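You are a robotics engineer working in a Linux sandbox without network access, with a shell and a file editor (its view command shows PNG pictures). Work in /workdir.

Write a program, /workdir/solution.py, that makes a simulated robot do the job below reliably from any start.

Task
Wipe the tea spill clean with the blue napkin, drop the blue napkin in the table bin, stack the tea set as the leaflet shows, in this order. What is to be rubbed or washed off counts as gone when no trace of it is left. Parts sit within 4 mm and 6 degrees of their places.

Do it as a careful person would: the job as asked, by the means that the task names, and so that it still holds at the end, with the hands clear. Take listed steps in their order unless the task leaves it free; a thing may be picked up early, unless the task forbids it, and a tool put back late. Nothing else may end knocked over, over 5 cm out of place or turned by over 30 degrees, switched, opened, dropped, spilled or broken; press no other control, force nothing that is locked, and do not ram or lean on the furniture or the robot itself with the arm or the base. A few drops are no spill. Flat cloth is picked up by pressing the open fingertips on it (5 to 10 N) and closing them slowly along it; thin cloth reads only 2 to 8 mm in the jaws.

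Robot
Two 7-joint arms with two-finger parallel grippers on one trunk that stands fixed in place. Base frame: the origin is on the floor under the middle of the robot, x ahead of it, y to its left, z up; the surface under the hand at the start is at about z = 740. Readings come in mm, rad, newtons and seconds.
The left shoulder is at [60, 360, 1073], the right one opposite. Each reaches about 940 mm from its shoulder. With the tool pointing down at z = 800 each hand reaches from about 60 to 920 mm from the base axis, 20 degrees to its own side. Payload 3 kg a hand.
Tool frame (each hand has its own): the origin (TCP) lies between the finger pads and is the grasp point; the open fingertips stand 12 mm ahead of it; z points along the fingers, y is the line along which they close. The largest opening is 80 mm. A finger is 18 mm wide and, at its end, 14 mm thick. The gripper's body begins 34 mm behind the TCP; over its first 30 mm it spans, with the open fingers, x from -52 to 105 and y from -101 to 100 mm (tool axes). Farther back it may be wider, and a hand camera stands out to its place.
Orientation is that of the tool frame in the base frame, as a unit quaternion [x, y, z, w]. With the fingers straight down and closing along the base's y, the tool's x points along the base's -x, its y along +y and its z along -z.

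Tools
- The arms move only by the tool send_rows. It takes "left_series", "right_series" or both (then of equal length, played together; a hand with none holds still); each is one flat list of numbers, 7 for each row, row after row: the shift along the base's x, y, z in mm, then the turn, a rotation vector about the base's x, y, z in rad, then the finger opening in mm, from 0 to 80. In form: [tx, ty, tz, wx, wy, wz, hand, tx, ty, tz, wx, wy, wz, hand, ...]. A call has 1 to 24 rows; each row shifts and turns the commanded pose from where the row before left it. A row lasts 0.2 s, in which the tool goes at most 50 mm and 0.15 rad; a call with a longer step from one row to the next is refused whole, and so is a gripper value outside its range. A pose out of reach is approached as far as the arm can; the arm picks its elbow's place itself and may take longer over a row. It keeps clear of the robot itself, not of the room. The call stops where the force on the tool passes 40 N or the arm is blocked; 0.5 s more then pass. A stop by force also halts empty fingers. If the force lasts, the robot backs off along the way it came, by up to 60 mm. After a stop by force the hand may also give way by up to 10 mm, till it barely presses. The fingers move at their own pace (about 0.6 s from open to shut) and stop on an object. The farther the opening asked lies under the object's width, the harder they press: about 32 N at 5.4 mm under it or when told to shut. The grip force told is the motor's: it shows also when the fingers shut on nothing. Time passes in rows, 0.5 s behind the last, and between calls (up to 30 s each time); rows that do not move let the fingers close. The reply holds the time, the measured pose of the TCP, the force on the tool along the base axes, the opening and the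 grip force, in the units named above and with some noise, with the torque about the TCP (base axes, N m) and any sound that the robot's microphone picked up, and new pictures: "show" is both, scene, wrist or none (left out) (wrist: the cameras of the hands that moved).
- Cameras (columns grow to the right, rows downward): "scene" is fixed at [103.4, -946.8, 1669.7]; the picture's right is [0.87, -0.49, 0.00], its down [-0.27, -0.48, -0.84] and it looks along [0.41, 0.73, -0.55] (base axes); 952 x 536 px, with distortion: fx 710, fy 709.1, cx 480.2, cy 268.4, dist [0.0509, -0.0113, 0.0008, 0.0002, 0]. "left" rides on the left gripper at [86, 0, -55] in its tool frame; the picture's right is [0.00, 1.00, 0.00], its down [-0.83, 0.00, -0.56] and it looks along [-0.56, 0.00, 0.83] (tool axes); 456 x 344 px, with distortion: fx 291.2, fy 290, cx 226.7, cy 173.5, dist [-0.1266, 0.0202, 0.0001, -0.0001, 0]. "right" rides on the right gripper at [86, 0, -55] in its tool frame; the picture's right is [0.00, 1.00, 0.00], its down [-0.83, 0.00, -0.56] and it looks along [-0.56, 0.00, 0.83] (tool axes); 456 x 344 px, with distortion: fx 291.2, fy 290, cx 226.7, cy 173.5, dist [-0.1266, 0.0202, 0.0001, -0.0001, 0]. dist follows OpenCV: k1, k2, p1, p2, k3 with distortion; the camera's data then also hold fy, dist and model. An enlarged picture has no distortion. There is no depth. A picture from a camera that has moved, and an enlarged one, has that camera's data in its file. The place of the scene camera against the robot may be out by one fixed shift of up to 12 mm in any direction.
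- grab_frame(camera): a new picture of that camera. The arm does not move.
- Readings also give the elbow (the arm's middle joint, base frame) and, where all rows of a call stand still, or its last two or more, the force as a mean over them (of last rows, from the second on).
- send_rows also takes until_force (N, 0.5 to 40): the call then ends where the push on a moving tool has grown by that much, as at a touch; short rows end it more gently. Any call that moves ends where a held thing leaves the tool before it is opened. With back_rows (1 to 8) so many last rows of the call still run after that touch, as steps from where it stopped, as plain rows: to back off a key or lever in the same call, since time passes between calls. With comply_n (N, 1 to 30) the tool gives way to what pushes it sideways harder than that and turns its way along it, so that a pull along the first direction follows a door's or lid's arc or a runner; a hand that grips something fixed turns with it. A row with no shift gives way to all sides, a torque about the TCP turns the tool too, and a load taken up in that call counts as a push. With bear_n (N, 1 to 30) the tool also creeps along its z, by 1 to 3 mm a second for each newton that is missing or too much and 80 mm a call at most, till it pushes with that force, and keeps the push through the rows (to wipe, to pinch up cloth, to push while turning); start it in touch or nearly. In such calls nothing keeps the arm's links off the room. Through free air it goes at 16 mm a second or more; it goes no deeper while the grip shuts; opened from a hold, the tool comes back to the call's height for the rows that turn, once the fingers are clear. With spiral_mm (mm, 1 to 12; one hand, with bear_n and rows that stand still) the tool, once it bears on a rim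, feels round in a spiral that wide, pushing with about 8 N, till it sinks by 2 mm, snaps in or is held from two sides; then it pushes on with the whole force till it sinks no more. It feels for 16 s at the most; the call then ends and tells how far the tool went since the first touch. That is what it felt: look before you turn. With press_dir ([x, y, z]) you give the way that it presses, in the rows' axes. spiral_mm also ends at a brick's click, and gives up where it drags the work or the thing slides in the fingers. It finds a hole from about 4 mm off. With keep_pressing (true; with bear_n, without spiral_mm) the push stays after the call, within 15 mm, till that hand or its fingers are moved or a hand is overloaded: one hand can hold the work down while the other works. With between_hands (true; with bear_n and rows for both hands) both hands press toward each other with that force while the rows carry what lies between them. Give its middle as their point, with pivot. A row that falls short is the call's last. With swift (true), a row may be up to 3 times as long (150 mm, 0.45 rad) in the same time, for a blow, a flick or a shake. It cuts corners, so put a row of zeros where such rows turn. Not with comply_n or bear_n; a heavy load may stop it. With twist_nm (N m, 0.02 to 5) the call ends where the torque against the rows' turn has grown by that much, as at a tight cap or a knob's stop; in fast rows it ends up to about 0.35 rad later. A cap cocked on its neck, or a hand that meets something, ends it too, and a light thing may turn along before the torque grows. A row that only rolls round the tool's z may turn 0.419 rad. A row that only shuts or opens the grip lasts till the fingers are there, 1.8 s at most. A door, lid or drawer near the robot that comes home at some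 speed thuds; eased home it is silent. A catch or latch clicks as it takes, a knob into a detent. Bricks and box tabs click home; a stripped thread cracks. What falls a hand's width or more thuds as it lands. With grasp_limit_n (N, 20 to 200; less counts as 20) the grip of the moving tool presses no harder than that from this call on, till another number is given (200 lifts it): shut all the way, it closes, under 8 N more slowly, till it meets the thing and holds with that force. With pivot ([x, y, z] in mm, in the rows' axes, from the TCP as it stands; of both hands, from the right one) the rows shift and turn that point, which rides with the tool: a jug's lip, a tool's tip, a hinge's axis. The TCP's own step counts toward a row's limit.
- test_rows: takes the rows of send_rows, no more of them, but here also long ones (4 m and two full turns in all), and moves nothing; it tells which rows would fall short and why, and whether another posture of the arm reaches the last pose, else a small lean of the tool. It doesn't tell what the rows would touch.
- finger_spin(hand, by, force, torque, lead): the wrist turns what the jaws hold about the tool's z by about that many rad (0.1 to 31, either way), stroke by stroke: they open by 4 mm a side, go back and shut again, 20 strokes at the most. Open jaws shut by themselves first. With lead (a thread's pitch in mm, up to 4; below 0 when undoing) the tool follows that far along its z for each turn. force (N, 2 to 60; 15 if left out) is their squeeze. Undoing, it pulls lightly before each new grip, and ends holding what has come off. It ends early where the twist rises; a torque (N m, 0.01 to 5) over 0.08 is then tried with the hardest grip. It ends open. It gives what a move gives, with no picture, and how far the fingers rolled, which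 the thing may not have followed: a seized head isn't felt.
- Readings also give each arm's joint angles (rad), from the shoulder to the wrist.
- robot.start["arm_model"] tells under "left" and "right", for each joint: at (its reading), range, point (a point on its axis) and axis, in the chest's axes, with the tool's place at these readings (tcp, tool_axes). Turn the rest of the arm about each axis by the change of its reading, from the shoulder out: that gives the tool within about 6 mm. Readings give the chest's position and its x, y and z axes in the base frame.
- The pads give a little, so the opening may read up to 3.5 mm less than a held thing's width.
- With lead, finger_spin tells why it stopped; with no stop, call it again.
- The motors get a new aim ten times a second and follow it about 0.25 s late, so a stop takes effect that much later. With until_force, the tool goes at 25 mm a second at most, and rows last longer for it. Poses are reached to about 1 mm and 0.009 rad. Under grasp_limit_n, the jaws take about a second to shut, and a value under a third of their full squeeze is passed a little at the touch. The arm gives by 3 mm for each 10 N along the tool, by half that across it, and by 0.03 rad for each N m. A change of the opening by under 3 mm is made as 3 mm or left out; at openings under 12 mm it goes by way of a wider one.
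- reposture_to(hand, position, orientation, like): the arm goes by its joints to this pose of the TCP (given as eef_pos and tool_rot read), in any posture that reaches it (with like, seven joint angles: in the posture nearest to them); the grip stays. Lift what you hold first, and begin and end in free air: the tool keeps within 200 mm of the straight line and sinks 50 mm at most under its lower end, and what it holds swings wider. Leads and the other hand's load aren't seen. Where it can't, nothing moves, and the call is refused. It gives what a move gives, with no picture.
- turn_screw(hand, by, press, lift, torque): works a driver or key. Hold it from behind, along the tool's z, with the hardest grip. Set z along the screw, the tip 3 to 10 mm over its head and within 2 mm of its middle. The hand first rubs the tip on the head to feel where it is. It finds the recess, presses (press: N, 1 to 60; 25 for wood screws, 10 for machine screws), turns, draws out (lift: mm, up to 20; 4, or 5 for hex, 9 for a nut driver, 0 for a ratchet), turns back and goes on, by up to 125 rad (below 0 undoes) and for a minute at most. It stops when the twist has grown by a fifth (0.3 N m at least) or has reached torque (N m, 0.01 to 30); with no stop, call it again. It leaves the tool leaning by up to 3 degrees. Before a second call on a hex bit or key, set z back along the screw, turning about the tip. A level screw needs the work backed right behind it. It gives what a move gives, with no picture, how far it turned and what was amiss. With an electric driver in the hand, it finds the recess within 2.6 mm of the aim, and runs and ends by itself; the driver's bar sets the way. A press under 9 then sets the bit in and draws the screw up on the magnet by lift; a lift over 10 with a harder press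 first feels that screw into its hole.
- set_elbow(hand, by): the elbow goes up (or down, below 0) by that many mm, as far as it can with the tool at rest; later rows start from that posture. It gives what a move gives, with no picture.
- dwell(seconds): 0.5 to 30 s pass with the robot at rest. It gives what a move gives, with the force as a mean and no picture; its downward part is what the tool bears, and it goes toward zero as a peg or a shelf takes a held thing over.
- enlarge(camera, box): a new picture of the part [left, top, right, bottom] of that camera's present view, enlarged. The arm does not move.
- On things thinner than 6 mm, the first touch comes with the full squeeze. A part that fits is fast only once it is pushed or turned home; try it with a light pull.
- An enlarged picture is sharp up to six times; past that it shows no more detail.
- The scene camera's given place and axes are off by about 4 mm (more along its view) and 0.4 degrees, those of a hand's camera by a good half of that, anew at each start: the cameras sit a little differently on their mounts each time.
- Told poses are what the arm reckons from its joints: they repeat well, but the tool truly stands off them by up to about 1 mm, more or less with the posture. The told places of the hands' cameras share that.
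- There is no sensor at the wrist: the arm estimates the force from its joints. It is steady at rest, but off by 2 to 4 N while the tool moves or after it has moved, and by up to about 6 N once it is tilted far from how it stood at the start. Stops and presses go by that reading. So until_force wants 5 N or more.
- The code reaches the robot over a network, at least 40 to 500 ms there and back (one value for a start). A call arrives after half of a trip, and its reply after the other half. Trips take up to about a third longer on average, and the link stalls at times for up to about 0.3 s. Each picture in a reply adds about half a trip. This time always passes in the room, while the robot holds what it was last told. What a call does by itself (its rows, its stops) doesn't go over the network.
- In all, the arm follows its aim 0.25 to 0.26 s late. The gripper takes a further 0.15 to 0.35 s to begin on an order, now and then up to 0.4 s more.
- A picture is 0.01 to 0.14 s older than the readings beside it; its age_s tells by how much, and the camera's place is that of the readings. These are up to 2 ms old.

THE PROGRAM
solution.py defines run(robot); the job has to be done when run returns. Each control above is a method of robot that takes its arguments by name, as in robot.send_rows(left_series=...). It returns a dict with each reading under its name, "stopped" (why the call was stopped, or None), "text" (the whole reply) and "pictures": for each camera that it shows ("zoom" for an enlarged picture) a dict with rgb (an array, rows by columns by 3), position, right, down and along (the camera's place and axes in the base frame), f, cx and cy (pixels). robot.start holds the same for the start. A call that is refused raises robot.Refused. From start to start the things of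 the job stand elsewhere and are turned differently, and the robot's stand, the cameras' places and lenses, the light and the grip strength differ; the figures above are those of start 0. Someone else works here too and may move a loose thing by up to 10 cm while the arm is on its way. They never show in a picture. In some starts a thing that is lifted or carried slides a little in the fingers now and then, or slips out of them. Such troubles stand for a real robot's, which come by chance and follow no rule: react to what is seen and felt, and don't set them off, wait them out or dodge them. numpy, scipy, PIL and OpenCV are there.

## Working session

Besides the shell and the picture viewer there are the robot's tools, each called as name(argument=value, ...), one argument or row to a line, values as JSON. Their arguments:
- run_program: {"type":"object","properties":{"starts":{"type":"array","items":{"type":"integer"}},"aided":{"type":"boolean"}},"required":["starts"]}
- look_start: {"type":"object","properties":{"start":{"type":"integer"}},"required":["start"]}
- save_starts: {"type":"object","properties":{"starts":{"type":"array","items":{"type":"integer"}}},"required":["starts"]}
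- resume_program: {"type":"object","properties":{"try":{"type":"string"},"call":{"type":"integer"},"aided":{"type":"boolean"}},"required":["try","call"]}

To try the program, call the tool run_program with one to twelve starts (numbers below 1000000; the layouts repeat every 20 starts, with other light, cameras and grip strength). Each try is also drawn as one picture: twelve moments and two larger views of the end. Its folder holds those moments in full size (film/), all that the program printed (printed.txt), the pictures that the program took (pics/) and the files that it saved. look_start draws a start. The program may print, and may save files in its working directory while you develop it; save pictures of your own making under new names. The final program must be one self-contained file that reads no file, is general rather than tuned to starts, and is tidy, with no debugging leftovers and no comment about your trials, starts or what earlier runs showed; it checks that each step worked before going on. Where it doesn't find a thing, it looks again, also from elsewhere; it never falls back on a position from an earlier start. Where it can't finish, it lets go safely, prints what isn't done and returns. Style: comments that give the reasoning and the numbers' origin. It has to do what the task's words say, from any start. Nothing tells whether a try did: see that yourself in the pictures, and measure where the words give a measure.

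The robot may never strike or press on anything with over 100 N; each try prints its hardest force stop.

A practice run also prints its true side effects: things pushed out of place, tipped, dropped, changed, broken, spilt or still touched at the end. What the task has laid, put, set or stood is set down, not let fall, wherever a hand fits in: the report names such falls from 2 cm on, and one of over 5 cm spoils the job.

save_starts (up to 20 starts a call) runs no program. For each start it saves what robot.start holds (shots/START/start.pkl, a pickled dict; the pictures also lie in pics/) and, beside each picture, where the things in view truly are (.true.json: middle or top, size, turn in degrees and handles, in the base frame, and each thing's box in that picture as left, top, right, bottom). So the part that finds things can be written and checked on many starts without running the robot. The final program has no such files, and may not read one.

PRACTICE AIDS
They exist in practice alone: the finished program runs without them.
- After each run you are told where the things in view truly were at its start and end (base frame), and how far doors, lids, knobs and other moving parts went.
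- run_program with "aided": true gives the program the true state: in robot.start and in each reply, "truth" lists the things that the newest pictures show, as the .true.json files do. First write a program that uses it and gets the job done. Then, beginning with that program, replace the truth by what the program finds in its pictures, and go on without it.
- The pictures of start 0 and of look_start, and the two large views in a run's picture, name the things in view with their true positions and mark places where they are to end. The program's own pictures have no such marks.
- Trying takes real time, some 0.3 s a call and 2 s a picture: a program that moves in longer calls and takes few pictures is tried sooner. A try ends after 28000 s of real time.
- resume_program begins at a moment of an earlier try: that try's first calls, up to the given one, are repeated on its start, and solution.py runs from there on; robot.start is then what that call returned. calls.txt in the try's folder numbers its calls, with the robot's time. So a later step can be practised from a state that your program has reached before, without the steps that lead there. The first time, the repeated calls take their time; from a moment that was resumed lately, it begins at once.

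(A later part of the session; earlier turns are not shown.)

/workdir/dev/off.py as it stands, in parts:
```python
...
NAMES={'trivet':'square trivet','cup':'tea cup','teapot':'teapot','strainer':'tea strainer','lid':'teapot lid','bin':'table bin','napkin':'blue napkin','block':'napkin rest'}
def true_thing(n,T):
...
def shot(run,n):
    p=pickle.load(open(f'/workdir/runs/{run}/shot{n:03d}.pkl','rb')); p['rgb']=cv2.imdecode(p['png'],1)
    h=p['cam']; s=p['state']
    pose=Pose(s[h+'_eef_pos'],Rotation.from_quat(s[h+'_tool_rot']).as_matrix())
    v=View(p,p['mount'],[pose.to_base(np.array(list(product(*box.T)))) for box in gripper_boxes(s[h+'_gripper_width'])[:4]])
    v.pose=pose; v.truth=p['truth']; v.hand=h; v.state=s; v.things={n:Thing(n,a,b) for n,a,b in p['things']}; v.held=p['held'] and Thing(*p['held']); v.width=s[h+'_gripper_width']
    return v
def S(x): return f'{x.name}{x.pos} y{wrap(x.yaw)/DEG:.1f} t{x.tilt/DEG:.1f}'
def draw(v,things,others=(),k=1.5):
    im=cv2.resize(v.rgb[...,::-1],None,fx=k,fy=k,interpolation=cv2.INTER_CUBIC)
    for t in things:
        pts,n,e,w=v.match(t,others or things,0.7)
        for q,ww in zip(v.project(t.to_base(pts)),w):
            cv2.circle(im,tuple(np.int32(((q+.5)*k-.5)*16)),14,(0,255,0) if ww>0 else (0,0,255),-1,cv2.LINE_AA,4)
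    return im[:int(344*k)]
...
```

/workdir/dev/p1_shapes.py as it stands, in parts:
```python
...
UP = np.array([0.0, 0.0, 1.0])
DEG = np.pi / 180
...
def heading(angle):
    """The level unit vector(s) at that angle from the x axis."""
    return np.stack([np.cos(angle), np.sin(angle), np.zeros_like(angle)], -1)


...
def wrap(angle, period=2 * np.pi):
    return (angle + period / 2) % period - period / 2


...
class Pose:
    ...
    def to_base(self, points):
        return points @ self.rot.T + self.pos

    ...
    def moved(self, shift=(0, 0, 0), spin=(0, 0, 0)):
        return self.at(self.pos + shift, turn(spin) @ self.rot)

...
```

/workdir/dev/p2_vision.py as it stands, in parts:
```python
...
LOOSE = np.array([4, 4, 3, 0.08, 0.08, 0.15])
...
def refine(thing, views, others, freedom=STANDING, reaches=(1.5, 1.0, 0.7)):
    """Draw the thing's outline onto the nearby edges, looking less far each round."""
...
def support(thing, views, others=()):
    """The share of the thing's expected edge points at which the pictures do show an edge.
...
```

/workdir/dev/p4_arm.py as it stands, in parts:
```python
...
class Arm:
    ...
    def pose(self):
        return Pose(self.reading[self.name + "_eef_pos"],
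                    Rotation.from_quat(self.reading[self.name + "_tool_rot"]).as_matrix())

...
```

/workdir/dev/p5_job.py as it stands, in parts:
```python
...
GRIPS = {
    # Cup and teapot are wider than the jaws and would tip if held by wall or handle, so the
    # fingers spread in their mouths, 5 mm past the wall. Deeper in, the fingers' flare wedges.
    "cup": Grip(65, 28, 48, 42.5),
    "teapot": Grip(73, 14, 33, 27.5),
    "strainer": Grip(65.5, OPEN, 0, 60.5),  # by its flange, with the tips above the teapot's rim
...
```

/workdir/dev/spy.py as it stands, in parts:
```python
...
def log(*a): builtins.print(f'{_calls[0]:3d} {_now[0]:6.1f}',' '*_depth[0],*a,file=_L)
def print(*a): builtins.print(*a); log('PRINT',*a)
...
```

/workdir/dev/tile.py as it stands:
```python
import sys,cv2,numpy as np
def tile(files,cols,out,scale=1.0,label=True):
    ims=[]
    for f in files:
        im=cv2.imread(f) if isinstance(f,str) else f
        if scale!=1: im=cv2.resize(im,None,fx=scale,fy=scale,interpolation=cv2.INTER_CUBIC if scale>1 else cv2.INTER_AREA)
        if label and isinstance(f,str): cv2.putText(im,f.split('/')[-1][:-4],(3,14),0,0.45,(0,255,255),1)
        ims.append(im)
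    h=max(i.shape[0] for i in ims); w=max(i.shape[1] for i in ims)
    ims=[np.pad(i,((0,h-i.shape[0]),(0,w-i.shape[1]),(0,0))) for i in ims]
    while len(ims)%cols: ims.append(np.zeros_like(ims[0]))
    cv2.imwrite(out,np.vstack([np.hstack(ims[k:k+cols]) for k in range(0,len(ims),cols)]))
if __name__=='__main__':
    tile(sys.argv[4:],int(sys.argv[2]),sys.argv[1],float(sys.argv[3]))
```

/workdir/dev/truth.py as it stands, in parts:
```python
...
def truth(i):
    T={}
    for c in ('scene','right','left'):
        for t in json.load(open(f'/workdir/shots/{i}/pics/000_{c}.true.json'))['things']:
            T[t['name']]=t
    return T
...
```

run_program(
  starts=[0,1,2,3,4,5,6,7,8,9,10,11],
  aided=true,
)

```text
start 0: the program ran to its end; ended at 270 s after 204 calls; force stops 0; side effects: none; picture: runs/014_start0/film.png
truly, at the start (base frame, mm): blue napkin middle [645.0, 265.0, 759.0], its own corners [[590.0, 317.0, 750.0], [590.0, 212.0, 752.0], [700.0, 212.0, 751.0], [700.0, 318.0, 751.0]], 100% lying open; tea spill middle [630.0, 125.0, 740.0], turned 0.0 degrees; square trivet middle [785.0, 57.0, 743.0], turned -95.0 degrees; tea cup middle [609.0, 20.0, 773.0], turned 61.0 degrees; teapot middle [774.0, -150.0, 777.0], turned -5.0 degrees; tea strainer middle [712.0, -309.0, 771.0], turned -23.0 degrees; teapot lid middle [554.0, -153.0, 756.0], turned 137.0 degrees
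truly, at the end (base frame, mm): blue napkin middle [645.0, 265.0, 759.0], its own corners [[590.0, 317.0, 750.0], [590.0, 212.0, 752.0], [700.0, 212.0, 751.0], [700.0, 318.0, 751.0]], 100% lying open; tea spill middle [630.0, 125.0, 740.0], turned 0.0 degrees; square trivet middle [785.0, 57.0, 743.0], turned -95.0 degrees; tea cup middle [614.0, 32.0, 773.0], turned 61.0 degrees; teapot middle [774.0, -150.0, 777.0], turned -5.0 degrees; tea strainer middle [712.0, -309.0, 771.0], turned -23.0 degrees; teapot lid middle [554.0, -153.0, 756.0], turned 137.0 degrees; table bin middle [881.0, 285.0, 790.0], turned 1.0 degrees; leaflet middle [1005.0, -101.0, 873.0], turned -93.0 degrees

start 1: the program ran to its end; ended at 284 s after 204 calls; force stops 0; side effects: none; picture: runs/014_start1/film.png
truly, at the start (base frame, mm): blue napkin middle [645.0, 265.0, 759.0], its own corners [[590.0, 317.0, 750.0], [590.0, 212.0, 752.0], [700.0, 212.0, 751.0], [700.0, 318.0, 751.0]], 100% lying open; tea spill middle [630.0, 125.0, 740.0], turned 0.0 degrees; square trivet middle [780.0, 3.0, 743.0], turned -86.0 degrees; tea cup middle [600.0, 9.0, 773.0], turned -44.0 degrees; teapot middle [752.0, -239.0, 777.0], turned 119.0 degrees; tea strainer middle [594.0, -258.0, 771.0], turned 7.0 degrees; teapot lid middle [609.0, -140.0, 756.0], turned -31.0 degrees
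truly, at the end (base frame, mm): blue napkin middle [645.0, 265.0, 759.0], its own corners [[590.0, 317.0, 750.0], [590.0, 212.0, 752.0], [700.0, 212.0, 751.0], [700.0, 318.0, 751.0]], 100% lying open; tea spill middle [630.0, 125.0, 740.0], turned 0.0 degrees; square trivet middle [780.0, 3.0, 743.0], turned -86.0 degrees; tea cup middle [600.0, 9.0, 773.0], turned -44.0 degrees; teapot middle [756.0, -239.0, 777.0], turned 113.0 degrees; tea strainer middle [594.0, -258.0, 771.0], turned 7.0 degrees; teapot lid middle [609.0, -140.0, 756.0], turned -31.0 degrees; leaflet middle [1006.0, -77.0, 873.0], turned -89.0 degrees; green caddy middle [995.0, -470.0, 769.0], turned -70.0 degrees; white caddy middle [1073.0, -470.0, 769.0], turned -90.0 degrees

start 2: the program ran to its end; ended at 298 s after 204 calls; force stops 0; side effects: none; picture: runs/014_start2/film.png
truly, at the start (base frame, mm): blue napkin middle [621.0, 52.0, 759.0], its own corners [[553.0, 87.0, 750.0], [583.0, -14.0, 752.0], [688.0, 18.0, 751.0], [658.0, 118.0, 751.0]], 100% lying open; table bin top [907.0, 181.0, 744.0], turned -7.0 degrees; square trivet middle [776.0, -53.0, 743.0], turned 179.0 degrees; tea cup middle [606.0, -80.0, 773.0], turned -53.0 degrees; teapot middle [789.0, -254.0, 777.0], turned -99.0 degrees; tea strainer middle [612.0, -343.0, 771.0], turned -14.0 degrees; teapot lid middle [669.0, -245.0, 756.0], turned -5.0 degrees
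truly, at the end (base frame, mm): blue napkin middle [621.0, 52.0, 759.0], its own corners [[553.0, 87.0, 750.0], [583.0, -14.0, 752.0], [688.0, 18.0, 751.0], [658.0, 118.0, 751.0]], 100% lying open; table bin top [907.0, 181.0, 744.0], turned -7.0 degrees; square trivet middle [776.0, -53.0, 743.0], turned 179.0 degrees; tea cup middle [606.0, -80.0, 773.0], turned -53.0 degrees; teapot middle [789.0, -254.0, 777.0], turned -99.0 degrees; tea strainer middle [622.0, -331.0, 771.0], turned -18.0 degrees; teapot lid middle [669.0, -245.0, 756.0], turned -5.0 degrees; white caddy lid middle [840.0, -630.0, 747.0], turned 0.0 degrees; leaflet middle [983.0, -145.0, 873.0], turned -90.0 degrees; yellow caddy lid middle [918.0, -630.0, 747.0], turned 0.0 degrees; blue caddy lid middle [840.0, -710.0, 747.0], turned 0.0 degrees; green caddy middle [995.0, -570.0, 769.0], turned -70.0 degrees

start 3: the program ran to its end; ended at 276 s after 204 calls; force stops 0; side effects: none; picture: runs/014_start3/film.png
truly, at the start (base frame, mm): blue napkin middle [645.0, 365.0, 759.0], its own corners [[590.0, 417.0, 750.0], [590.0, 312.0, 752.0], [700.0, 312.0, 751.0], [700.0, 418.0, 751.0]], 100% lying open; table bin top [923.0, 371.0, 744.0], turned -7.0 degrees; square trivet middle [785.0, 119.0, 743.0], turned 98.0 degrees; tea cup middle [617.0, 214.0, 773.0], turned 170.0 degrees; teapot middle [731.0, -148.0, 777.0], turned -63.0 degrees; tea strainer middle [597.0, -85.0, 771.0], turned -103.0 degrees; teapot lid middle [616.0, 53.0, 756.0], turned 13.0 degrees; white caddy lid middle [840.0, -430.0, 747.0], turned 0.0 degrees
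truly, at the end (base frame, mm): blue napkin middle [645.0, 365.0, 759.0], its own corners [[590.0, 417.0, 750.0], [590.0, 312.0, 752.0], [700.0, 312.0, 751.0], [700.0, 418.0, 751.0]], 100% lying open; table bin top [923.0, 371.0, 744.0], turned -7.0 degrees; square trivet middle [785.0, 119.0, 743.0], turned 98.0 degrees; tea cup middle [617.0, 214.0, 773.0], turned 170.0 degrees; teapot middle [741.0, -154.0, 777.0], turned -58.0 degrees; tea strainer middle [597.0, -85.0, 771.0], turned -103.0 degrees; teapot lid middle [616.0, 53.0, 756.0], turned 13.0 degrees; leaflet middle [1002.0, 42.0, 873.0], turned -92.0 degrees; yellow caddy lid middle [918.0, -430.0, 747.0], turned 0.0 degrees; green caddy middle [995.0, -370.0, 769.0], turned -70.0 degrees; blue caddy lid middle [840.0, -510.0, 747.0], turned 0.0 degrees; purple caddy middle [995.0, -450.0, 769.0], turned -70.0 degrees; white caddy middle [1073.0, -370.0, 769.0], turned -90.0 degrees; purple caddy lid middle [918.0, -510.0, 747.0], turned 0.0 degrees; red caddy middle [1073.0, -450.0, 769.0], turned -110.0 degrees

start 4: the program ran to its end; ended at 319 s after 204 calls; force stops 0; side effects: none; picture: runs/014_start4/film.png
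truly, at the start (base frame, mm): blue napkin middle [645.0, 265.0, 759.0], its own corners [[590.0, 317.0, 750.0], [590.0, 212.0, 752.0], [700.0, 212.0, 751.0], [700.0, 318.0, 751.0]], 100% lying open; tea spill middle [630.0, 125.0, 740.0], turned 0.0 degrees; square trivet middle [783.0, 15.0, 743.0], turned -93.0 degrees; tea cup middle [607.0, 18.0, 773.0], turned -55.0 degrees; teapot middle [780.0, -174.0, 777.0], turned -102.0 degrees; tea strainer middle [588.0, -304.0, 771.0], turned 51.0 degrees; teapot lid middle [603.0, -133.0, 756.0], turned -36.0 degrees
truly, at the end (base frame, mm): blue napkin middle [645.0, 265.0, 759.0], its own corners [[590.0, 317.0, 750.0], [590.0, 212.0, 752.0], [700.0, 212.0, 751.0], [700.0, 318.0, 751.0]], 100% lying open; tea spill middle [630.0, 125.0, 740.0], turned 0.0 degrees; square trivet middle [783.0, 15.0, 743.0], turned -93.0 degrees; tea cup middle [609.0, 21.0, 773.0], turned -59.0 degrees; teapot middle [780.0, -174.0, 777.0], turned -102.0 degrees; teapot lid middle [603.0, -133.0, 756.0], turned -36.0 degrees; table bin middle [946.0, 239.0, 790.0], turned -1.0 degrees; leaflet middle [995.0, -111.0, 873.0], turned -87.0 degrees

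start 5: the program ran to its end; ended at 305 s after 204 calls; force stops 0; side effects: none; picture: runs/014_start5/film.png
truly, at the start (base frame, mm): blue napkin middle [645.0, 315.0, 759.0], its own corners [[590.0, 367.0, 750.0], [590.0, 262.0, 752.0], [700.0, 262.0, 751.0], [700.0, 368.0, 751.0]], 100% lying open; tea spill middle [630.0, 175.0, 740.0], turned 0.0 degrees; square trivet middle [803.0, 68.0, 743.0], turned -81.0 degrees; tea cup middle [611.0, 121.0, 773.0], turned -11.0 degrees; teapot middle [733.0, -135.0, 777.0], turned 58.0 degrees; tea strainer middle [583.0, -243.0, 771.0], turned -44.0 degrees; teapot lid middle [581.0, -35.0, 756.0], turned -12.0 degrees
truly, at the end (base frame, mm): blue napkin middle [645.0, 315.0, 759.0], its own corners [[590.0, 367.0, 750.0], [590.0, 262.0, 752.0], [700.0, 262.0, 751.0], [700.0, 368.0, 751.0]], 100% lying open; tea spill middle [630.0, 175.0, 740.0], turned 0.0 degrees; square trivet middle [803.0, 68.0, 743.0], turned -81.0 degrees; tea cup middle [611.0, 121.0, 773.0], turned -11.0 degrees; teapot middle [741.0, -132.0, 777.0], turned 63.0 degrees; tea strainer middle [583.0, -243.0, 771.0], turned -44.0 degrees; teapot lid middle [581.0, -35.0, 756.0], turned -12.0 degrees; leaflet middle [1011.0, -32.0, 873.0], turned -90.0 degrees; green caddy middle [995.0, -420.0, 769.0], turned -70.0 degrees; white caddy middle [1073.0, -420.0, 769.0], turned -90.0 degrees; napkin rest middle [645.0, 315.0, 751.0], turned -90.0 degrees

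start 6: the program ran to its end; ended at 460 s after 204 calls; force stops 0; side effects: none; picture: runs/014_start6/film.png
truly, at the start (base frame, mm): blue napkin middle [645.0, 265.0, 759.0], its own corners [[590.0, 317.0, 750.0], [590.0, 212.0, 752.0], [700.0, 212.0, 751.0], [700.0, 318.0, 751.0]], 100% lying open; tea spill middle [630.0, 125.0, 740.0], turned 0.0 degrees; table bin top [883.0, 277.0, 744.0], turned 6.0 degrees; square trivet middle [782.0, 47.0, 743.0], turned -96.0 degrees; tea cup middle [597.0, 73.0, 773.0], turned -42.0 degrees; teapot middle [737.0, -183.0, 777.0], turned -93.0 degrees; tea strainer middle [598.0, -249.0, 771.0], turned -46.0 degrees; teapot lid middle [605.0, -104.0, 756.0], turned -30.0 degrees
truly, at the end (base frame, mm): blue napkin middle [645.0, 265.0, 759.0], its own corners [[590.0, 317.0, 750.0], [590.0, 212.0, 752.0], [700.0, 212.0, 751.0], [700.0, 318.0, 751.0]], 100% lying open; tea spill middle [630.0, 125.0, 740.0], turned 0.0 degrees; table bin top [883.0, 277.0, 744.0], turned 6.0 degrees; square trivet middle [782.0, 47.0, 743.0], turned -96.0 degrees; tea cup middle [597.0, 73.0, 773.0], turned -42.0 degrees; teapot middle [748.0, -183.0, 777.0], turned -93.0 degrees; teapot lid middle [605.0, -104.0, 756.0], turned -30.0 degrees; leaflet middle [996.0, -73.0, 873.0], turned -89.0 degrees; white caddy lid middle [840.0, -530.0, 747.0], turned 0.0 degrees; green caddy middle [995.0, -470.0, 769.0], turned -70.0 degrees; yellow caddy lid middle [918.0, -530.0, 747.0], turned 0.0 degrees; white caddy middle [1073.0, -470.0, 769.0], turned -90.0 degrees; blue caddy lid middle [840.0, -610.0, 747.0], turned 0.0 degrees; purple caddy middle [995.0, -550.0, 769.0], turned -70.0 degrees

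start 7: the program ran to its end; ended at 395 s after 204 calls; force stops 0; side effects: none; picture: runs/014_start7/film.png
truly, at the start (base frame, mm): blue napkin middle [645.0, 265.0, 759.0], its own corners [[590.0, 317.0, 750.0], [590.0, 212.0, 752.0], [700.0, 212.0, 751.0], [700.0, 318.0, 751.0]], 100% lying open; tea spill middle [630.0, 125.0, 740.0], turned 0.0 degrees; table bin top [855.0, 280.0, 744.0], turned 2.0 degrees; square trivet middle [790.0, 9.0, 743.0], turned -91.0 degrees; tea cup middle [611.0, 67.0, 773.0], turned 115.0 degrees; teapot middle [754.0, -289.0, 777.0], turned 119.0 degrees; tea strainer middle [603.0, -298.0, 771.0], turned 32.0 degrees; teapot lid middle [642.0, -131.0, 756.0], turned 6.0 degrees
truly, at the end (base frame, mm): blue napkin middle [645.0, 265.0, 759.0], its own corners [[590.0, 317.0, 750.0], [590.0, 212.0, 752.0], [700.0, 212.0, 751.0], [700.0, 318.0, 751.0]], 100% lying open; tea spill middle [630.0, 125.0, 740.0], turned 0.0 degrees; table bin top [855.0, 280.0, 744.0], turned 2.0 degrees; square trivet middle [790.0, 9.0, 743.0], turned -91.0 degrees; tea cup middle [611.0, 67.0, 773.0], turned 115.0 degrees; teapot middle [754.0, -289.0, 777.0], turned 119.0 degrees; tea strainer middle [620.0, -299.0, 771.0], turned 19.0 degrees; teapot lid middle [642.0, -131.0, 756.0], turned 6.0 degrees; white caddy lid middle [840.0, -530.0, 747.0], turned 0.0 degrees; yellow caddy lid middle [918.0, -530.0, 747.0], turned 0.0 degrees; blue caddy lid middle [840.0, -610.0, 747.0], turned 0.0 degrees; green caddy middle [995.0, -470.0, 769.0], turned -70.0 degrees; purple caddy lid middle [918.0, -610.0, 747.0], turned 0.0 degrees; leaflet middle [994.0, -53.0, 873.0], turned -90.0 degrees

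start 8: the program crashed; ended at 228 s after 122 calls; force stops 1, the hardest at 40 N; side effects: tea strainer is still touched; picture: runs/014_start8/film.png
truly, at the start (base frame, mm): blue napkin middle [645.0, 125.0, 759.0], its own corners [[578.0, 161.0, 750.0], [607.0, 59.0, 752.0], [712.0, 89.0, 751.0], [684.0, 191.0, 751.0]], 100% lying open; table bin top [803.0, 211.0, 744.0], turned 4.0 degrees; square trivet middle [803.0, -81.0, 743.0], turned 81.0 degrees; tea cup middle [619.0, -10.0, 773.0], turned -30.0 degrees; teapot middle [797.0, -300.0, 777.0], turned -27.0 degrees; tea strainer middle [595.0, -352.0, 771.0], turned -80.0 degrees; teapot lid middle [655.0, -147.0, 756.0], turned 7.0 degrees; table bin middle [803.0, 211.0, 790.0], turned 4.0 degrees
truly, at the end (base frame, mm): blue napkin middle [645.0, 125.0, 759.0], its own corners [[578.0, 161.0, 750.0], [607.0, 59.0, 752.0], [712.0, 89.0, 751.0], [684.0, 191.0, 751.0]], 100% lying open; table bin top [803.0, 211.0, 744.0], turned 4.0 degrees; square trivet middle [803.0, -81.0, 743.0], turned 81.0 degrees; tea cup middle [619.0, -10.0, 773.0], turned -30.0 degrees; teapot middle [797.0, -300.0, 777.0], turned -27.0 degrees; tea strainer middle [600.0, -357.0, 772.0], turned -82.0 degrees; teapot lid middle [655.0, -147.0, 756.0], turned 7.0 degrees
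Traceback (most recent call last):
  File "solution.py", line 1396, in run
    try: _run(_Spy(robot))
         ~~~~^^^^^^^^^^^^^
  File "solution.py", line 1419, in _run
    arm.move(p.moved(-1*UP),12); a=thing(name)
    ~~~~~~~~^^^^^^^^^^^^^^^^^^^
  File "solution.py", line 747, in move
    self.send(self.rows(self.pose, goal, np.cumsum(speeds) / speeds.sum()))
    ~~~~~~~~~^^^^^^^^^^^^^^^^^^^^^^^^^^^^^^^^^^^^^^^^^^^^^^^^^^^^^^^^^^^^^^
  File "solution.py", line 738, in send
    raise Trouble(stop)
<run_path>.Trouble: stopped in row 5 (right hand): the force on the tool passed its limit at 40 N (the readings are from after the stop); the commanded pose is now the measured one

start 9: the program ran to its end; ended at 379 s after 204 calls; force stops 0; side effects: none; picture: runs/014_start9/film.png
truly, at the start (base frame, mm): blue napkin middle [645.0, 215.0, 759.0], its own corners [[590.0, 267.0, 750.0], [590.0, 162.0, 752.0], [700.0, 162.0, 751.0], [700.0, 268.0, 751.0]], 100% lying open; tea spill middle [630.0, 75.0, 740.0], turned 0.0 degrees; square trivet middle [775.0, 15.0, 743.0], turned 175.0 degrees; tea cup middle [607.0, 5.0, 773.0], turned -117.0 degrees; teapot middle [775.0, -300.0, 777.0], turned 74.0 degrees; tea strainer middle [598.0, -296.0, 771.0], turned 67.0 degrees; teapot lid middle [645.0, -193.0, 756.0], turned -7.0 degrees
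truly, at the end (base frame, mm): blue napkin middle [645.0, 215.0, 759.0], its own corners [[590.0, 267.0, 750.0], [590.0, 162.0, 752.0], [700.0, 162.0, 751.0], [700.0, 268.0, 751.0]], 100% lying open; tea spill middle [630.0, 75.0, 740.0], turned 0.0 degrees; square trivet middle [775.0, 15.0, 743.0], turned 175.0 degrees; tea cup middle [616.0, 7.0, 773.0], turned -114.0 degrees; teapot middle [775.0, -300.0, 777.0], turned 74.0 degrees; tea strainer middle [598.0, -296.0, 771.0], turned 67.0 degrees; teapot lid middle [645.0, -193.0, 756.0], turned -7.0 degrees; table bin middle [921.0, 244.0, 790.0], turned 1.0 degrees; leaflet middle [1014.0, -95.0, 873.0], turned -91.0 degrees

start 10: the program ran to its end; ended at 287 s after 204 calls; force stops 0; side effects: none; picture: runs/014_start10/film.png
truly, at the start (base frame, mm): blue napkin middle [645.0, 365.0, 759.0], its own corners [[590.0, 417.0, 750.0], [590.0, 312.0, 752.0], [700.0, 312.0, 751.0], [700.0, 418.0, 751.0]], 100% lying open; tea spill middle [630.0, 225.0, 740.0], turned 0.0 degrees; square trivet middle [796.0, 151.0, 743.0], turned -94.0 degrees; tea cup middle [602.0, 34.0, 773.0], turned 104.0 degrees; teapot middle [744.0, -144.0, 777.0], turned -126.0 degrees; tea strainer middle [599.0, -112.0, 771.0], turned -22.0 degrees; teapot lid middle [601.0, -214.0, 756.0], turned 173.0 degrees
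truly, at the end (base frame, mm): blue napkin middle [645.0, 365.0, 759.0], its own corners [[590.0, 417.0, 750.0], [590.0, 312.0, 752.0], [700.0, 312.0, 751.0], [700.0, 418.0, 751.0]], 100% lying open; tea spill middle [630.0, 225.0, 740.0], turned 0.0 degrees; square trivet middle [796.0, 151.0, 743.0], turned -94.0 degrees; tea cup middle [602.0, 34.0, 773.0], turned 104.0 degrees; teapot middle [755.0, -148.0, 777.0], turned -114.0 degrees; tea strainer middle [599.0, -112.0, 771.0], turned -22.0 degrees; teapot lid middle [601.0, -214.0, 756.0], turned 173.0 degrees; leaflet middle [998.0, 17.0, 873.0], turned -91.0 degrees; green caddy middle [995.0, -370.0, 769.0], turned -70.0 degrees; purple caddy middle [995.0, -450.0, 769.0], turned -70.0 degrees; white caddy middle [1073.0, -370.0, 769.0], turned -90.0 degrees; napkin rest middle [645.0, 365.0, 751.0], turned -90.0 degrees; red caddy middle [1073.0, -450.0, 769.0], turned -110.0 degrees

start 11: the program ran to its end; ended at 376 s after 204 calls; force stops 0; side effects: none; picture: runs/014_start11/film.png
truly, at the start (base frame, mm): blue napkin middle [771.0, 269.0, 759.0], its own corners [[755.0, 343.0, 750.0], [696.0, 256.0, 752.0], [787.0, 195.0, 751.0], [846.0, 282.0, 751.0]], 100% lying open; tea spill middle [630.0, 225.0, 740.0], turned 0.0 degrees; square trivet middle [789.0, 98.0, 743.0], turned -98.0 degrees; tea cup middle [606.0, 140.0, 773.0], turned -30.0 degrees; teapot middle [778.0, -112.0, 777.0], turned 125.0 degrees; tea strainer middle [613.0, -196.0, 771.0], turned 158.0 degrees; teapot lid middle [612.0, -19.0, 756.0], turned -8.0 degrees
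truly, at the end (base frame, mm): blue napkin middle [771.0, 269.0, 759.0], its own corners [[755.0, 343.0, 750.0], [696.0, 256.0, 752.0], [787.0, 195.0, 751.0], [846.0, 282.0, 751.0]], 100% lying open; tea spill middle [630.0, 225.0, 740.0], turned 0.0 degrees; square trivet middle [789.0, 98.0, 743.0], turned -98.0 degrees; tea cup middle [598.0, 149.0, 773.0], turned -43.0 degrees; teapot middle [778.0, -112.0, 777.0], turned 125.0 degrees; tea strainer middle [613.0, -196.0, 771.0], turned 158.0 degrees; teapot lid middle [612.0, -19.0, 756.0], turned -8.0 degrees; table bin middle [946.0, 371.0, 790.0], turned -8.0 degrees; leaflet middle [994.0, 1.0, 873.0], turned -89.0 degrees
```

```bash
cd /workdir; python3 - <<'E'
import re,glob,numpy as np
rows=[]
for f in glob.glob('runs/014_*/log.txt'):
    for l in open(f):
        if 'RES' in l:
            h=l.split('RES ')[1].split(' 0:')[0]; a=np.array(re.findall(r'w([\d.]+) up(-?\d+) tw(-?\d+) sh(\d+)',l),float)
            rows.append(f"{h} w {a[:,0].min()}-{a[:,0].max()} up {a[:,1].min():.0f}-{a[:,1].max():.0f} tw {' '.join('%d'%x for x in a[:,2])} sh {''.join('%d'%x for x in a[:,3])}")
print('\n'.join(sorted(rows)))
E
grep -v "truth moved" runs/014_start8/log.txt | grep -v RES | cut -c1-200 | tail -20 | head -4; grep "truth moved" runs/014_start8/log.txt | tail -4
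```

```text
cup 28 43 lean 0 w 41.4-42.6 up 27-30 tw 0 0 0 0 0 0 0 0 sh 00101100
cup 28 43 lean 10 w 40.9-42.3 up 28-30 tw 0 0 0 0 0 0 0 0 sh 01100001
cup 28 43 lean 21 w 40.6-41.7 up 28-30 tw 0 0 0 0 0 0 -1 -1 sh 00111010
cup 28 44.5 lean 0 w 41.6-42.1 up 27-31 tw 0 0 0 1 0 -1 0 0 sh 00000200
cup 28 44.5 lean 10 w 40.5-42.1 up 27-30 tw 0 0 1 0 1 0 -1 0 sh 01200110
cup 28 44.5 lean 21 w 41.4-41.9 up 27-31 tw 0 0 0 -2 0 0 0 0 sh 10030000
cup 28 46 lean 0 w 42.0-42.9 up 28-30 tw 0 0 0 0 0 0 0 -1 sh 01010001
cup 28 46 lean 10 w 41.9-42.8 up 28-30 tw 0 0 0 0 1 0 0 0 sh 00001000
cup 28 46 lean 21 w 41.2-42.4 up 28-29 tw -1 1 0 0 1 0 0 0 sh 10100101
cup 28 48 lean 0 w 43.0-43.9 up 27-29 tw 1 0 0 0 0 0 0 0 sh 00031011
cup 28 48 lean 10 w 40.7-43.7 up 27-30 tw 0 1 -1 -6 0 0 1 0 sh 11150110
cup 28 48 lean 21 w 43.4-43.7 up 28-30 tw -4 0 0 0 0 0 0 0 sh 40010100
strainer 12 25 lean 0 w 17.5-18.2 up 29-31 tw 0 0 0 -2 0 1 0 1 sh 20020100
strainer 6 20 lean 0 w 15.5-17.0 up 28-30 tw -1 0 0 0 1 0 0 0 sh 00000001
strainer 6 20 lean 10 w 16.0-17.2 up 29-30 tw 2 1 -1 1 0 0 1 0 sh 50120000
strainer 6 20 lean 21 w 15.3-16.8 up 28-30 tw 0 0 -1 -3 -2 0 0 -3 sh 11111001
strainer 6 22 lean 0 w 16.7-17.6 up 28-30 tw -1 -16 1 -1 0 0 0 0 sh 03001110
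strainer 6 22 lean 10 w 16.2-17.6 up 29-31 tw 0 0 0 -1 0 2 2 -1 sh 01013130
strainer 6 22 lean 21 w 17.4-17.9 up 28-31 tw 0 -1 0 -4 0 1 0 0 sh 01240110
teapot 14 27 lean 0 w 25.2-25.8 up 27-30 tw 0 0 0 0 0 0 1 0 sh 01002001
teapot 14 27 lean 10 w 25.5-25.8 up 25-29 tw 0 0 0 -3 0 0 0 0 sh 10120100
teapot 14 27 lean 21 w 24.8-25.5 up 26-30 tw 0 0 0 0 0 0 -1 -1 sh 10000100
teapot 14 28.5 lean 0 w 25.5-26.5 up 27-30 tw 0 0 0 -1 0 -1 0 0 sh 10110121
teapot 14 28.5 lean 10 w 26.0-26.4 up 27-29 tw 0 0 0 0 0 3 0 0 sh 11101210
teapot 14 28.5 lean 21 w 25.3-26.4 up 27-29 tw 0 0 0 0 0 5 0 -1 sh 01011411
teapot 14 30 lean 0 w 26.5-26.7 up 28-30 tw 0 0 1 0 0 0 0 0 sh 01011211
teapot 14 30 lean 10 w 26.5-27.0 up 27-29 tw 0 0 0 0 7 -1 0 0 sh 11104211
teapot 14 30 lean 21 w 26.2-26.7 up 28-30 tw 0 0 -1 0 1 1 0 0 sh 10012100
teapot 14 33 lean 0 w 27.7-28.1 up 27-29 tw 0 1 -1 0 0 13 -2 0 sh 11111711
teapot 14 33 lean 10 w 27.4-27.7 up 28-30 tw 0 0 -7 1 0 0 0 0 sh 00301001
teapot 14 33 lean 21 w 27.4-27.7 up 27-30 tw 0 0 -1 -1 0 0 -2 -1 sh 01110110
teapot 21 30 lean 0 w 26.7-26.9 up 27-30 tw -1 0 0 0 6 0 0 0 sh 00003010
teapot 21 30 lean 10 w 26.6-26.9 up 28-30 tw 0 0 0 0 0 0 0 0 sh 11001110
teapot 21 30 lean 21 w 25.9-26.6 up 17-30 tw -1 0 -1 0 4 -1 0 1 sh 00011111
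122  228.3    ! send_rows stops so far: 1, the hardest at 40 N stopped in row 5 (right hand): the force on the tool passed its limit at 40 N (the readings are from after the stop); the commanded pose 
122  228.3  Traceback (most recent call last):
  File "solution.py", line 1396, in run
    try: _run(_Spy(robot))
113  210.8     truth moved tea strainer [599.0, -357.0, 771.0] -> [600.0, -358.0, 800.0] -82.0 1
114  212.4     truth moved tea strainer [600.0, -358.0, 800.0] -> [600.0, -357.0, 771.0] -82.0 1
121  226.5     truth moved tea strainer [600.0, -356.0, 772.0] -> [601.0, -357.0, 800.0] -82.0 2
122  228.3     truth moved tea strainer [601.0, -357.0, 800.0] -> [600.0, -357.0, 772.0] -82.0 2
```

```bash
cd /workdir; tail -32 runs/014_start10/log.txt | cut -c1-220 | grep -v "777.0\] -> .*80[4-8].0\]\|80[4-8].0\] -> .*777.0\]"; tail -5 runs/014_start8/calls.txt | cut -c1-400; for s in 0 1 2 3 4 5 6 7 9 11; do grep "truth moved" runs/014_start$s/log.txt | awk -v s=$s '$NF>2{print s,$0}' | cut -c1-140 | head -3; done
```

```text
140  193.7  RES teapot 21 30 lean 10 0:w26.9 up29 tw0 sh1 | 8:w26.7 up28 tw0 sh1 | 15:w26.9 up28 tw0 sh0 | 22:w26.7 up30 tw0 sh0 | 30:w26.9 up28 tw0 sh1 | 38:w26.9 up29 tw0 sh1 | 45:w26.6 up29 tw0 sh1 | 52:w26.6 up30 tw0
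161  225.1     truth moved teapot [751.0, -148.0, 777.0] -> [748.0, -148.0, 796.0] -118.0 2
162  226.7     truth moved teapot [748.0, -148.0, 796.0] -> [751.0, -147.0, 777.0] -117.0 0
204  286.6  RES teapot 21 30 lean 21 0:w26.4 up30 tw-1 sh0 | 8:w26.2 up29 tw0 sh0 | 15:w26.1 up17 tw-1 sh0 | 22:w26.6 up28 tw0 sh1 | 30:w26.4 up28 tw4 sh1 | 38:w26.6 up29 tw-1 sh1 | 45:w26.2 up28 tw0 sh1 | 52:w25.9 up28 
204  286.6  cpu 1.06119721
118 217.9 s send_rows
119 219.3 s send_rows
120 225.1 s send_rows
121 226.5 s send_rows
122 228.3 s send_rows
```

```bash
cd /workdir; for s in 9 14; do grep -B3 "sits badly" runs/013_start$s/log.txt | grep see_load | cut -c1-100; done; sed -n '/put_block_back/,/survey/p' runs/013_start8/log.txt | head -30 | cut -c1-190; grep -A12 "shift block" runs/013_start8/log.txt | head -5 | cut -c1-160; grep "inspect\|sup 0" runs/013_start4/log.txt | tail -12 | cut -c1-170
```

```text
185  355.8    see_load left #27
228  431.3    see_load left #33
 49   87.2      see_load right #10
130  245.0      see_load left #23
177  336.6      see_load left #30
224  425.1      see_load left #37
144  233.9  put_block_back
144  233.9   shift block (block[645.6 125.8 740. ] y15.7 t0.0)
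144  233.9    choose [11]
147  238.3     = cost 1.6 right [620.  -39.8 759. ] y15 l0 -> [645.6 125.8 759. ] y16 l0  cpu 0.0
147  238.3    take right block [620.  -39.8 759. ] y15 l0
151  244.3     inspect #22 block
151  244.3      = block[620.2 -39.5 735.9] y15.1 t0.0 sup 0.76 true [619. -40.] z[740.0, 762.0] yaw -75.0 tilt 0 cpu 0.0
154  247.7     lower 754.94 4
155  249.7      = False [620.  -39.9 755.5] F[-1.0, 1.0, -0.1] cpu 0.0
156  251.4     =  w 45.0 intool [-0.3  0.4 19.6] cpu 0.1
156  251.4    carry right block[645.6 125.8 740. ] y15.7 t0.0
157  253.4        . w 45.0 36.8 z 882.5 F [-0.3, 0.8, -3.0]
158  255.6        . w 45.0 37.1 z 882.3 F [-1.7, 0.0, -1.1]
159  257.8        . w 0.0 19.7 z 774.8 F [0.6, 1.8, 1.1]
159  257.8       ! send_rows stopped in row 6 (right hand): the held thing left the tool; the commanded pose is now the measured one
159  257.8  PRINT Trying to put the napkin's block back: stopped in row 6 (right hand): the held thing left the tool; the commanded pose is now the measured one
159  257.8  make_safe
160  258.8   let_go right
165  266.6  survey
181  288.4  put_block_back
181  288.4   shift block (block[645.6 125.8 740. ] y15.7 t0.0)
181  288.4    choose [11]
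182  288.4     = cost 2.1 right [620.2 -39.5 754.9] y15 l0 -> [645.6 125.8 759. ] y16 l0  cpu 0.0
182  288.4    take right block [620.2 -39.5 754.9] y15 l0
186  294.6     inspect #27 block
186  294.6  PRINT Trying to put the napkin's block back: the block is not where it was
186  294.6  make_safe
189  298.9  survey
205  320.0  put_block_back
205  320.0   shift block (block[645.6 125.8 740. ] y15.7 t0.0)
 64   85.4     shift block [97]
 64   85.4      choose [11]
 65   85.4       = cost 1.6 right [645.6 125.8 759. ] y16 l0 -> [620. -40. 759.] y16 l0  cpu 0.0
 65   85.4      take right block [645.6 125.8 759. ] y16 l0
 69   92.6       inspect #14 napkin
187  333.0     inspect #28 strainer
187  333.0      = strainer[ 587.8 -303.8  739.6] y-2.6 t0.0 sup 0.88 true [ 588. -304.] z[740.0, 802.0] yaw 51.0 tilt 0 cpu 0.0
197  351.1     =  strainer[780.2  13.3 893.6] y12.5 t0.2 intool [ 9.9  0.5 65.6] sup 0.79 w 60.5 true [782.  14.] z[893.0, 956.0] yaw 63.0 tilt 0 cpu 0.3
205  366.3    inspect #30 strainer 5
205  366.3     = strainer[783.9  15.2 825.7] y12.5 t0.0 sup 0.88 true [784.  15.] z[826.0, 888.0] yaw 63.0 tilt 0 cpu 0.0
213  382.2    inspect #31 strainer
213  382.2     = strainer[784.6  16.1 825.4] y7.7 t0.0 sup 0.87 true [784.  15.] z[826.0, 888.0] yaw 63.0 tilt 0 cpu 0.1
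218  389.5     inspect #32 lid
218  389.5      = lid[ 604.7 -132.2  739.5] y0.0 t0.0 sup 0.83 true [ 603. -133.] z[740.0, 773.0] yaw -36.0 tilt 0 cpu 0.0
228  405.3     =  lid[784.2  17.2 902. ] y6.3 t2.4 intool [ 5.   1.2 33.7] sup 0.68 w 16.8 true [784.  16.] z[902.0, 936.0] yaw -24.0 tilt 0 cpu 0.3
236  417.8    inspect #34 lid 5
236  417.8     = lid[786.3  14.7 879.3] y12.6 t0.0 sup 0.72 true [785.  14.] z[880.0, 913.0] yaw -18.0 tilt 0 cpu 0.1
```

```bash
cd /workdir; cat > tmp/t2.py <<'E'
exec(open('dev/off.py').read())
ims=[]
for run,n in (('013_start9',27),('013_start9',33),('013_start14',10),('013_start14',23),('013_start8',22),('013_start8',27)):
    v=shot(run,n); t=v.held or v.things['block']; tt=true_thing(t.name,v.truth)
    print(S(t),S(tt),v.truth[NAMES[t.name]].get('tilt'),support(t,[v]),support(refine(tt,[v],(),LOOSE),[v]))
    ims.append(draw(v,[refine(tt,[v],(),LOOSE)],k=1.1))
tile(ims,3,'tmp/a.png')
E
python3 tmp/t2.py
```

```text
cup[774.5  16.1 762.4] y-95.2 t0.3 cup[774.5  15.9 762. ] y-95.0 t0.0 0 0.5 0.6759776536312849
cup[774.6  15.6 762.4] y-95.6 t0.1 cup[774.8  15.9 762. ] y-96.0 t0.0 0 0.4601226993865031 0.7341040462427746
cup[ 580.7 -140.   755.5] y88.3 t0.1 cup[ 581.7 -139.   757. ] y89.0 t0.0 0 0.3384615384615385 0.5112781954887218
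cup[ 580.5 -139.8  755.3] y89.1 t0.0 cup[ 581.7 -141.   756. ] y89.0 t0.0 0 0.4673913043478261 0.32786885245901637
block[620.  -39.8 740. ] y15.3 t0.0 block[619.  -40.  740.5] y15.0 t0.0 0 0.3111111111111111 0.7555555555555555
block[620.2 -39.5 735.9] y15.1 t0.0 block[643.  121.  740.5] y22.0 t0.0 0 0.0 0.6615384615384615
```

View /workdir/tmp/a.png

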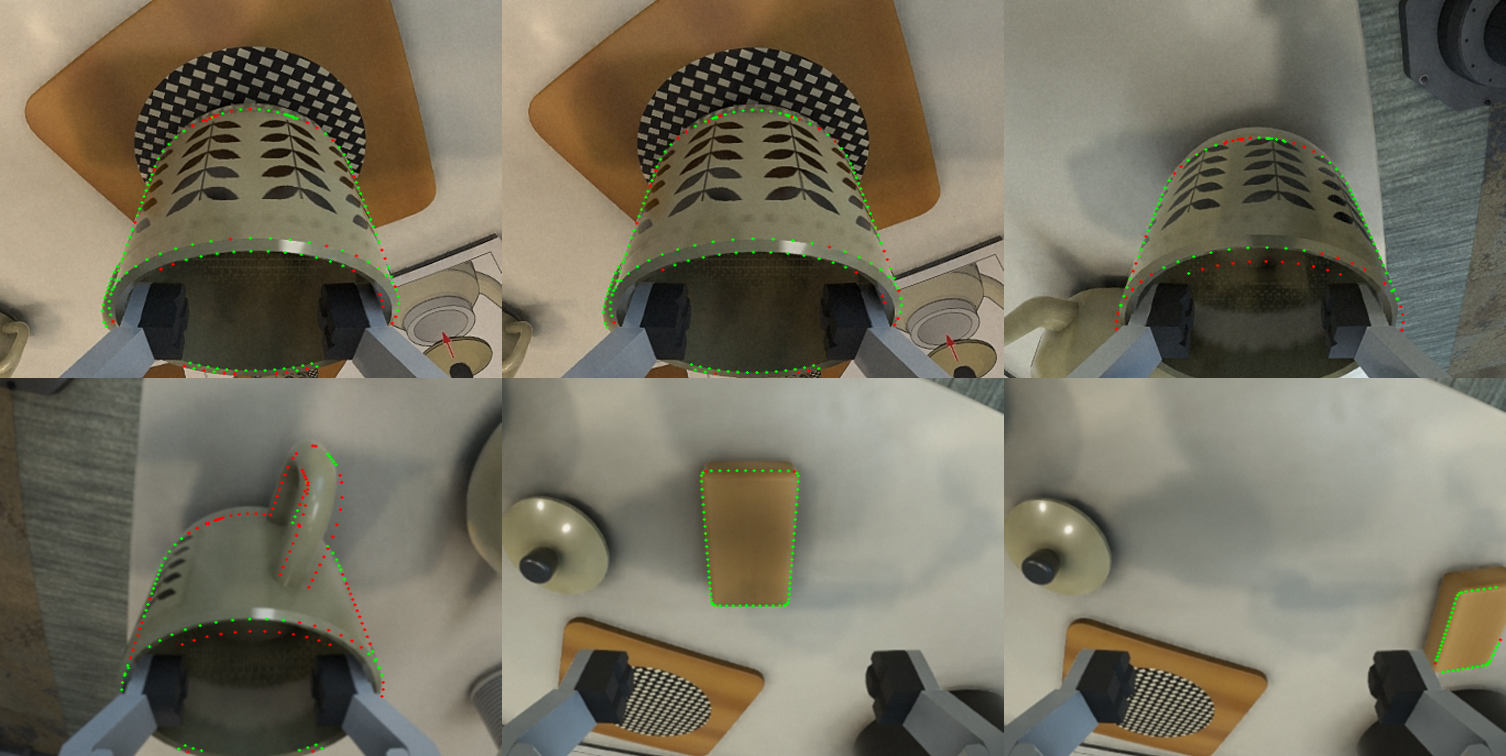

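```bash
cd /workdir
cat > tmp/ih.py <<'E'
exec(open('dev/off.py').read())
D=[]
for f in sorted(glob.glob('runs/013_*/log.txt')):
    for n in __import__('re').findall(r'see_load \w+ #(\d+)',open(f).read()):
        v=shot(f.split('/')[1],int(n)); v.id=f.split('/')[1][9:]+'#'+n; D.append(v)
def err(v,t):
    tt=true_thing(t.name,v.truth); m=t.shape.height/2*UP
    e=t.to_base(m)-tt.to_base(m); y=v.pose.yaw
    return np.r_[e@heading(y),e@heading(y+np.pi/2),e[2],wrap(t.yaw-tt.yaw)/DEG if t.shape.period else 0,t.tilt/DEG]
def nominal(v):
    h=v.held; top=h.to_base(GRIPS[h.name].height*UP); y=v.pose.rot[:,1]
    return h.moved(-y*((top-v.pose.pos)@y))
if __name__=='__main__':
  R={}
  for v in D:
    h=nominal(v)
    t=refine(h,[v],(),np.array([1,1,.5,.005,.005,.03]),(1.5,1,.7))
    R.setdefault(h.name,[]).append(np.r_[err(v,h),err(v,t),support(t,[v])*10])
  for n,r in R.items():
    r=np.array(r); print(n,len(r)); print(' mean',r.mean(0)); print(' sd  ',r.std(0)); print(' max ',abs(r).max(0)); print(' sup',np.sort(r[:,-1]))
E
python3 tmp/ih.py
```

```text
cup 26
 mean [-0.  -0.1 -0.4 -0.1  0.2  0.2 -0.1 -0.8 -0.1  0.3  6.6]
 sd   [1.1 0.5 0.6 0.5 0.1 1.  0.8 0.6 0.6 0.2 1.1]
 max  [2.1 1.  1.5 1.5 0.5 2.3 1.4 1.9 2.3 0.8 8.1]
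 sup [3.2 5.  5.2 5.3 5.3 5.4 6.1 6.2 6.3 6.4 6.7 6.8 6.9 6.9 7.  7.2 7.2 7.2 7.3 7.4 7.6 7.9 7.9 8.  8.  8.1]
teapot 14
 mean [ 0.3 -0.1 -0.5 -0.1  0.3 -0.  -0.3 -0.7  0.1  0.4  6.9]
 sd   [0.9 0.3 0.6 0.4 0.1 0.9 0.8 0.7 0.5 0.2 1.1]
 max  [2.  0.6 1.9 0.7 0.5 2.3 2.  1.9 1.3 1.  7.9]
 sup [3.4 6.5 6.5 6.7 6.8 6.8 6.9 7.2 7.4 7.5 7.5 7.5 7.8 7.9]
strainer 7
 mean [ 0.5  0.1 -0.7  0.   0.3 -0.1 -0.  -1.   0.   0.4  8.6]
 sd   [0.6 0.4 1.  0.  0.1 0.5 0.6 0.6 0.  0.2 0.3]
 max  [1.6 0.8 1.7 0.  0.5 0.8 0.8 1.7 0.  0.7 9. ]
 sup [8.1 8.5 8.6 8.6 8.6 8.9 9. ]
lid 8
 mean [ 0.6 -0.   0.1  0.   0.3  0.1  0.1 -0.9  0.   0.2  6.7]
 sd   [0.3 0.6 0.6 0.  0.1 0.4 0.8 0.5 0.  0.1 0.3]
 max  [1.  1.  1.3 0.  0.4 0.7 1.4 1.8 0.  0.4 7.1]
 sup [6.3 6.5 6.6 6.7 6.7 6.9 7.  7.1]
```

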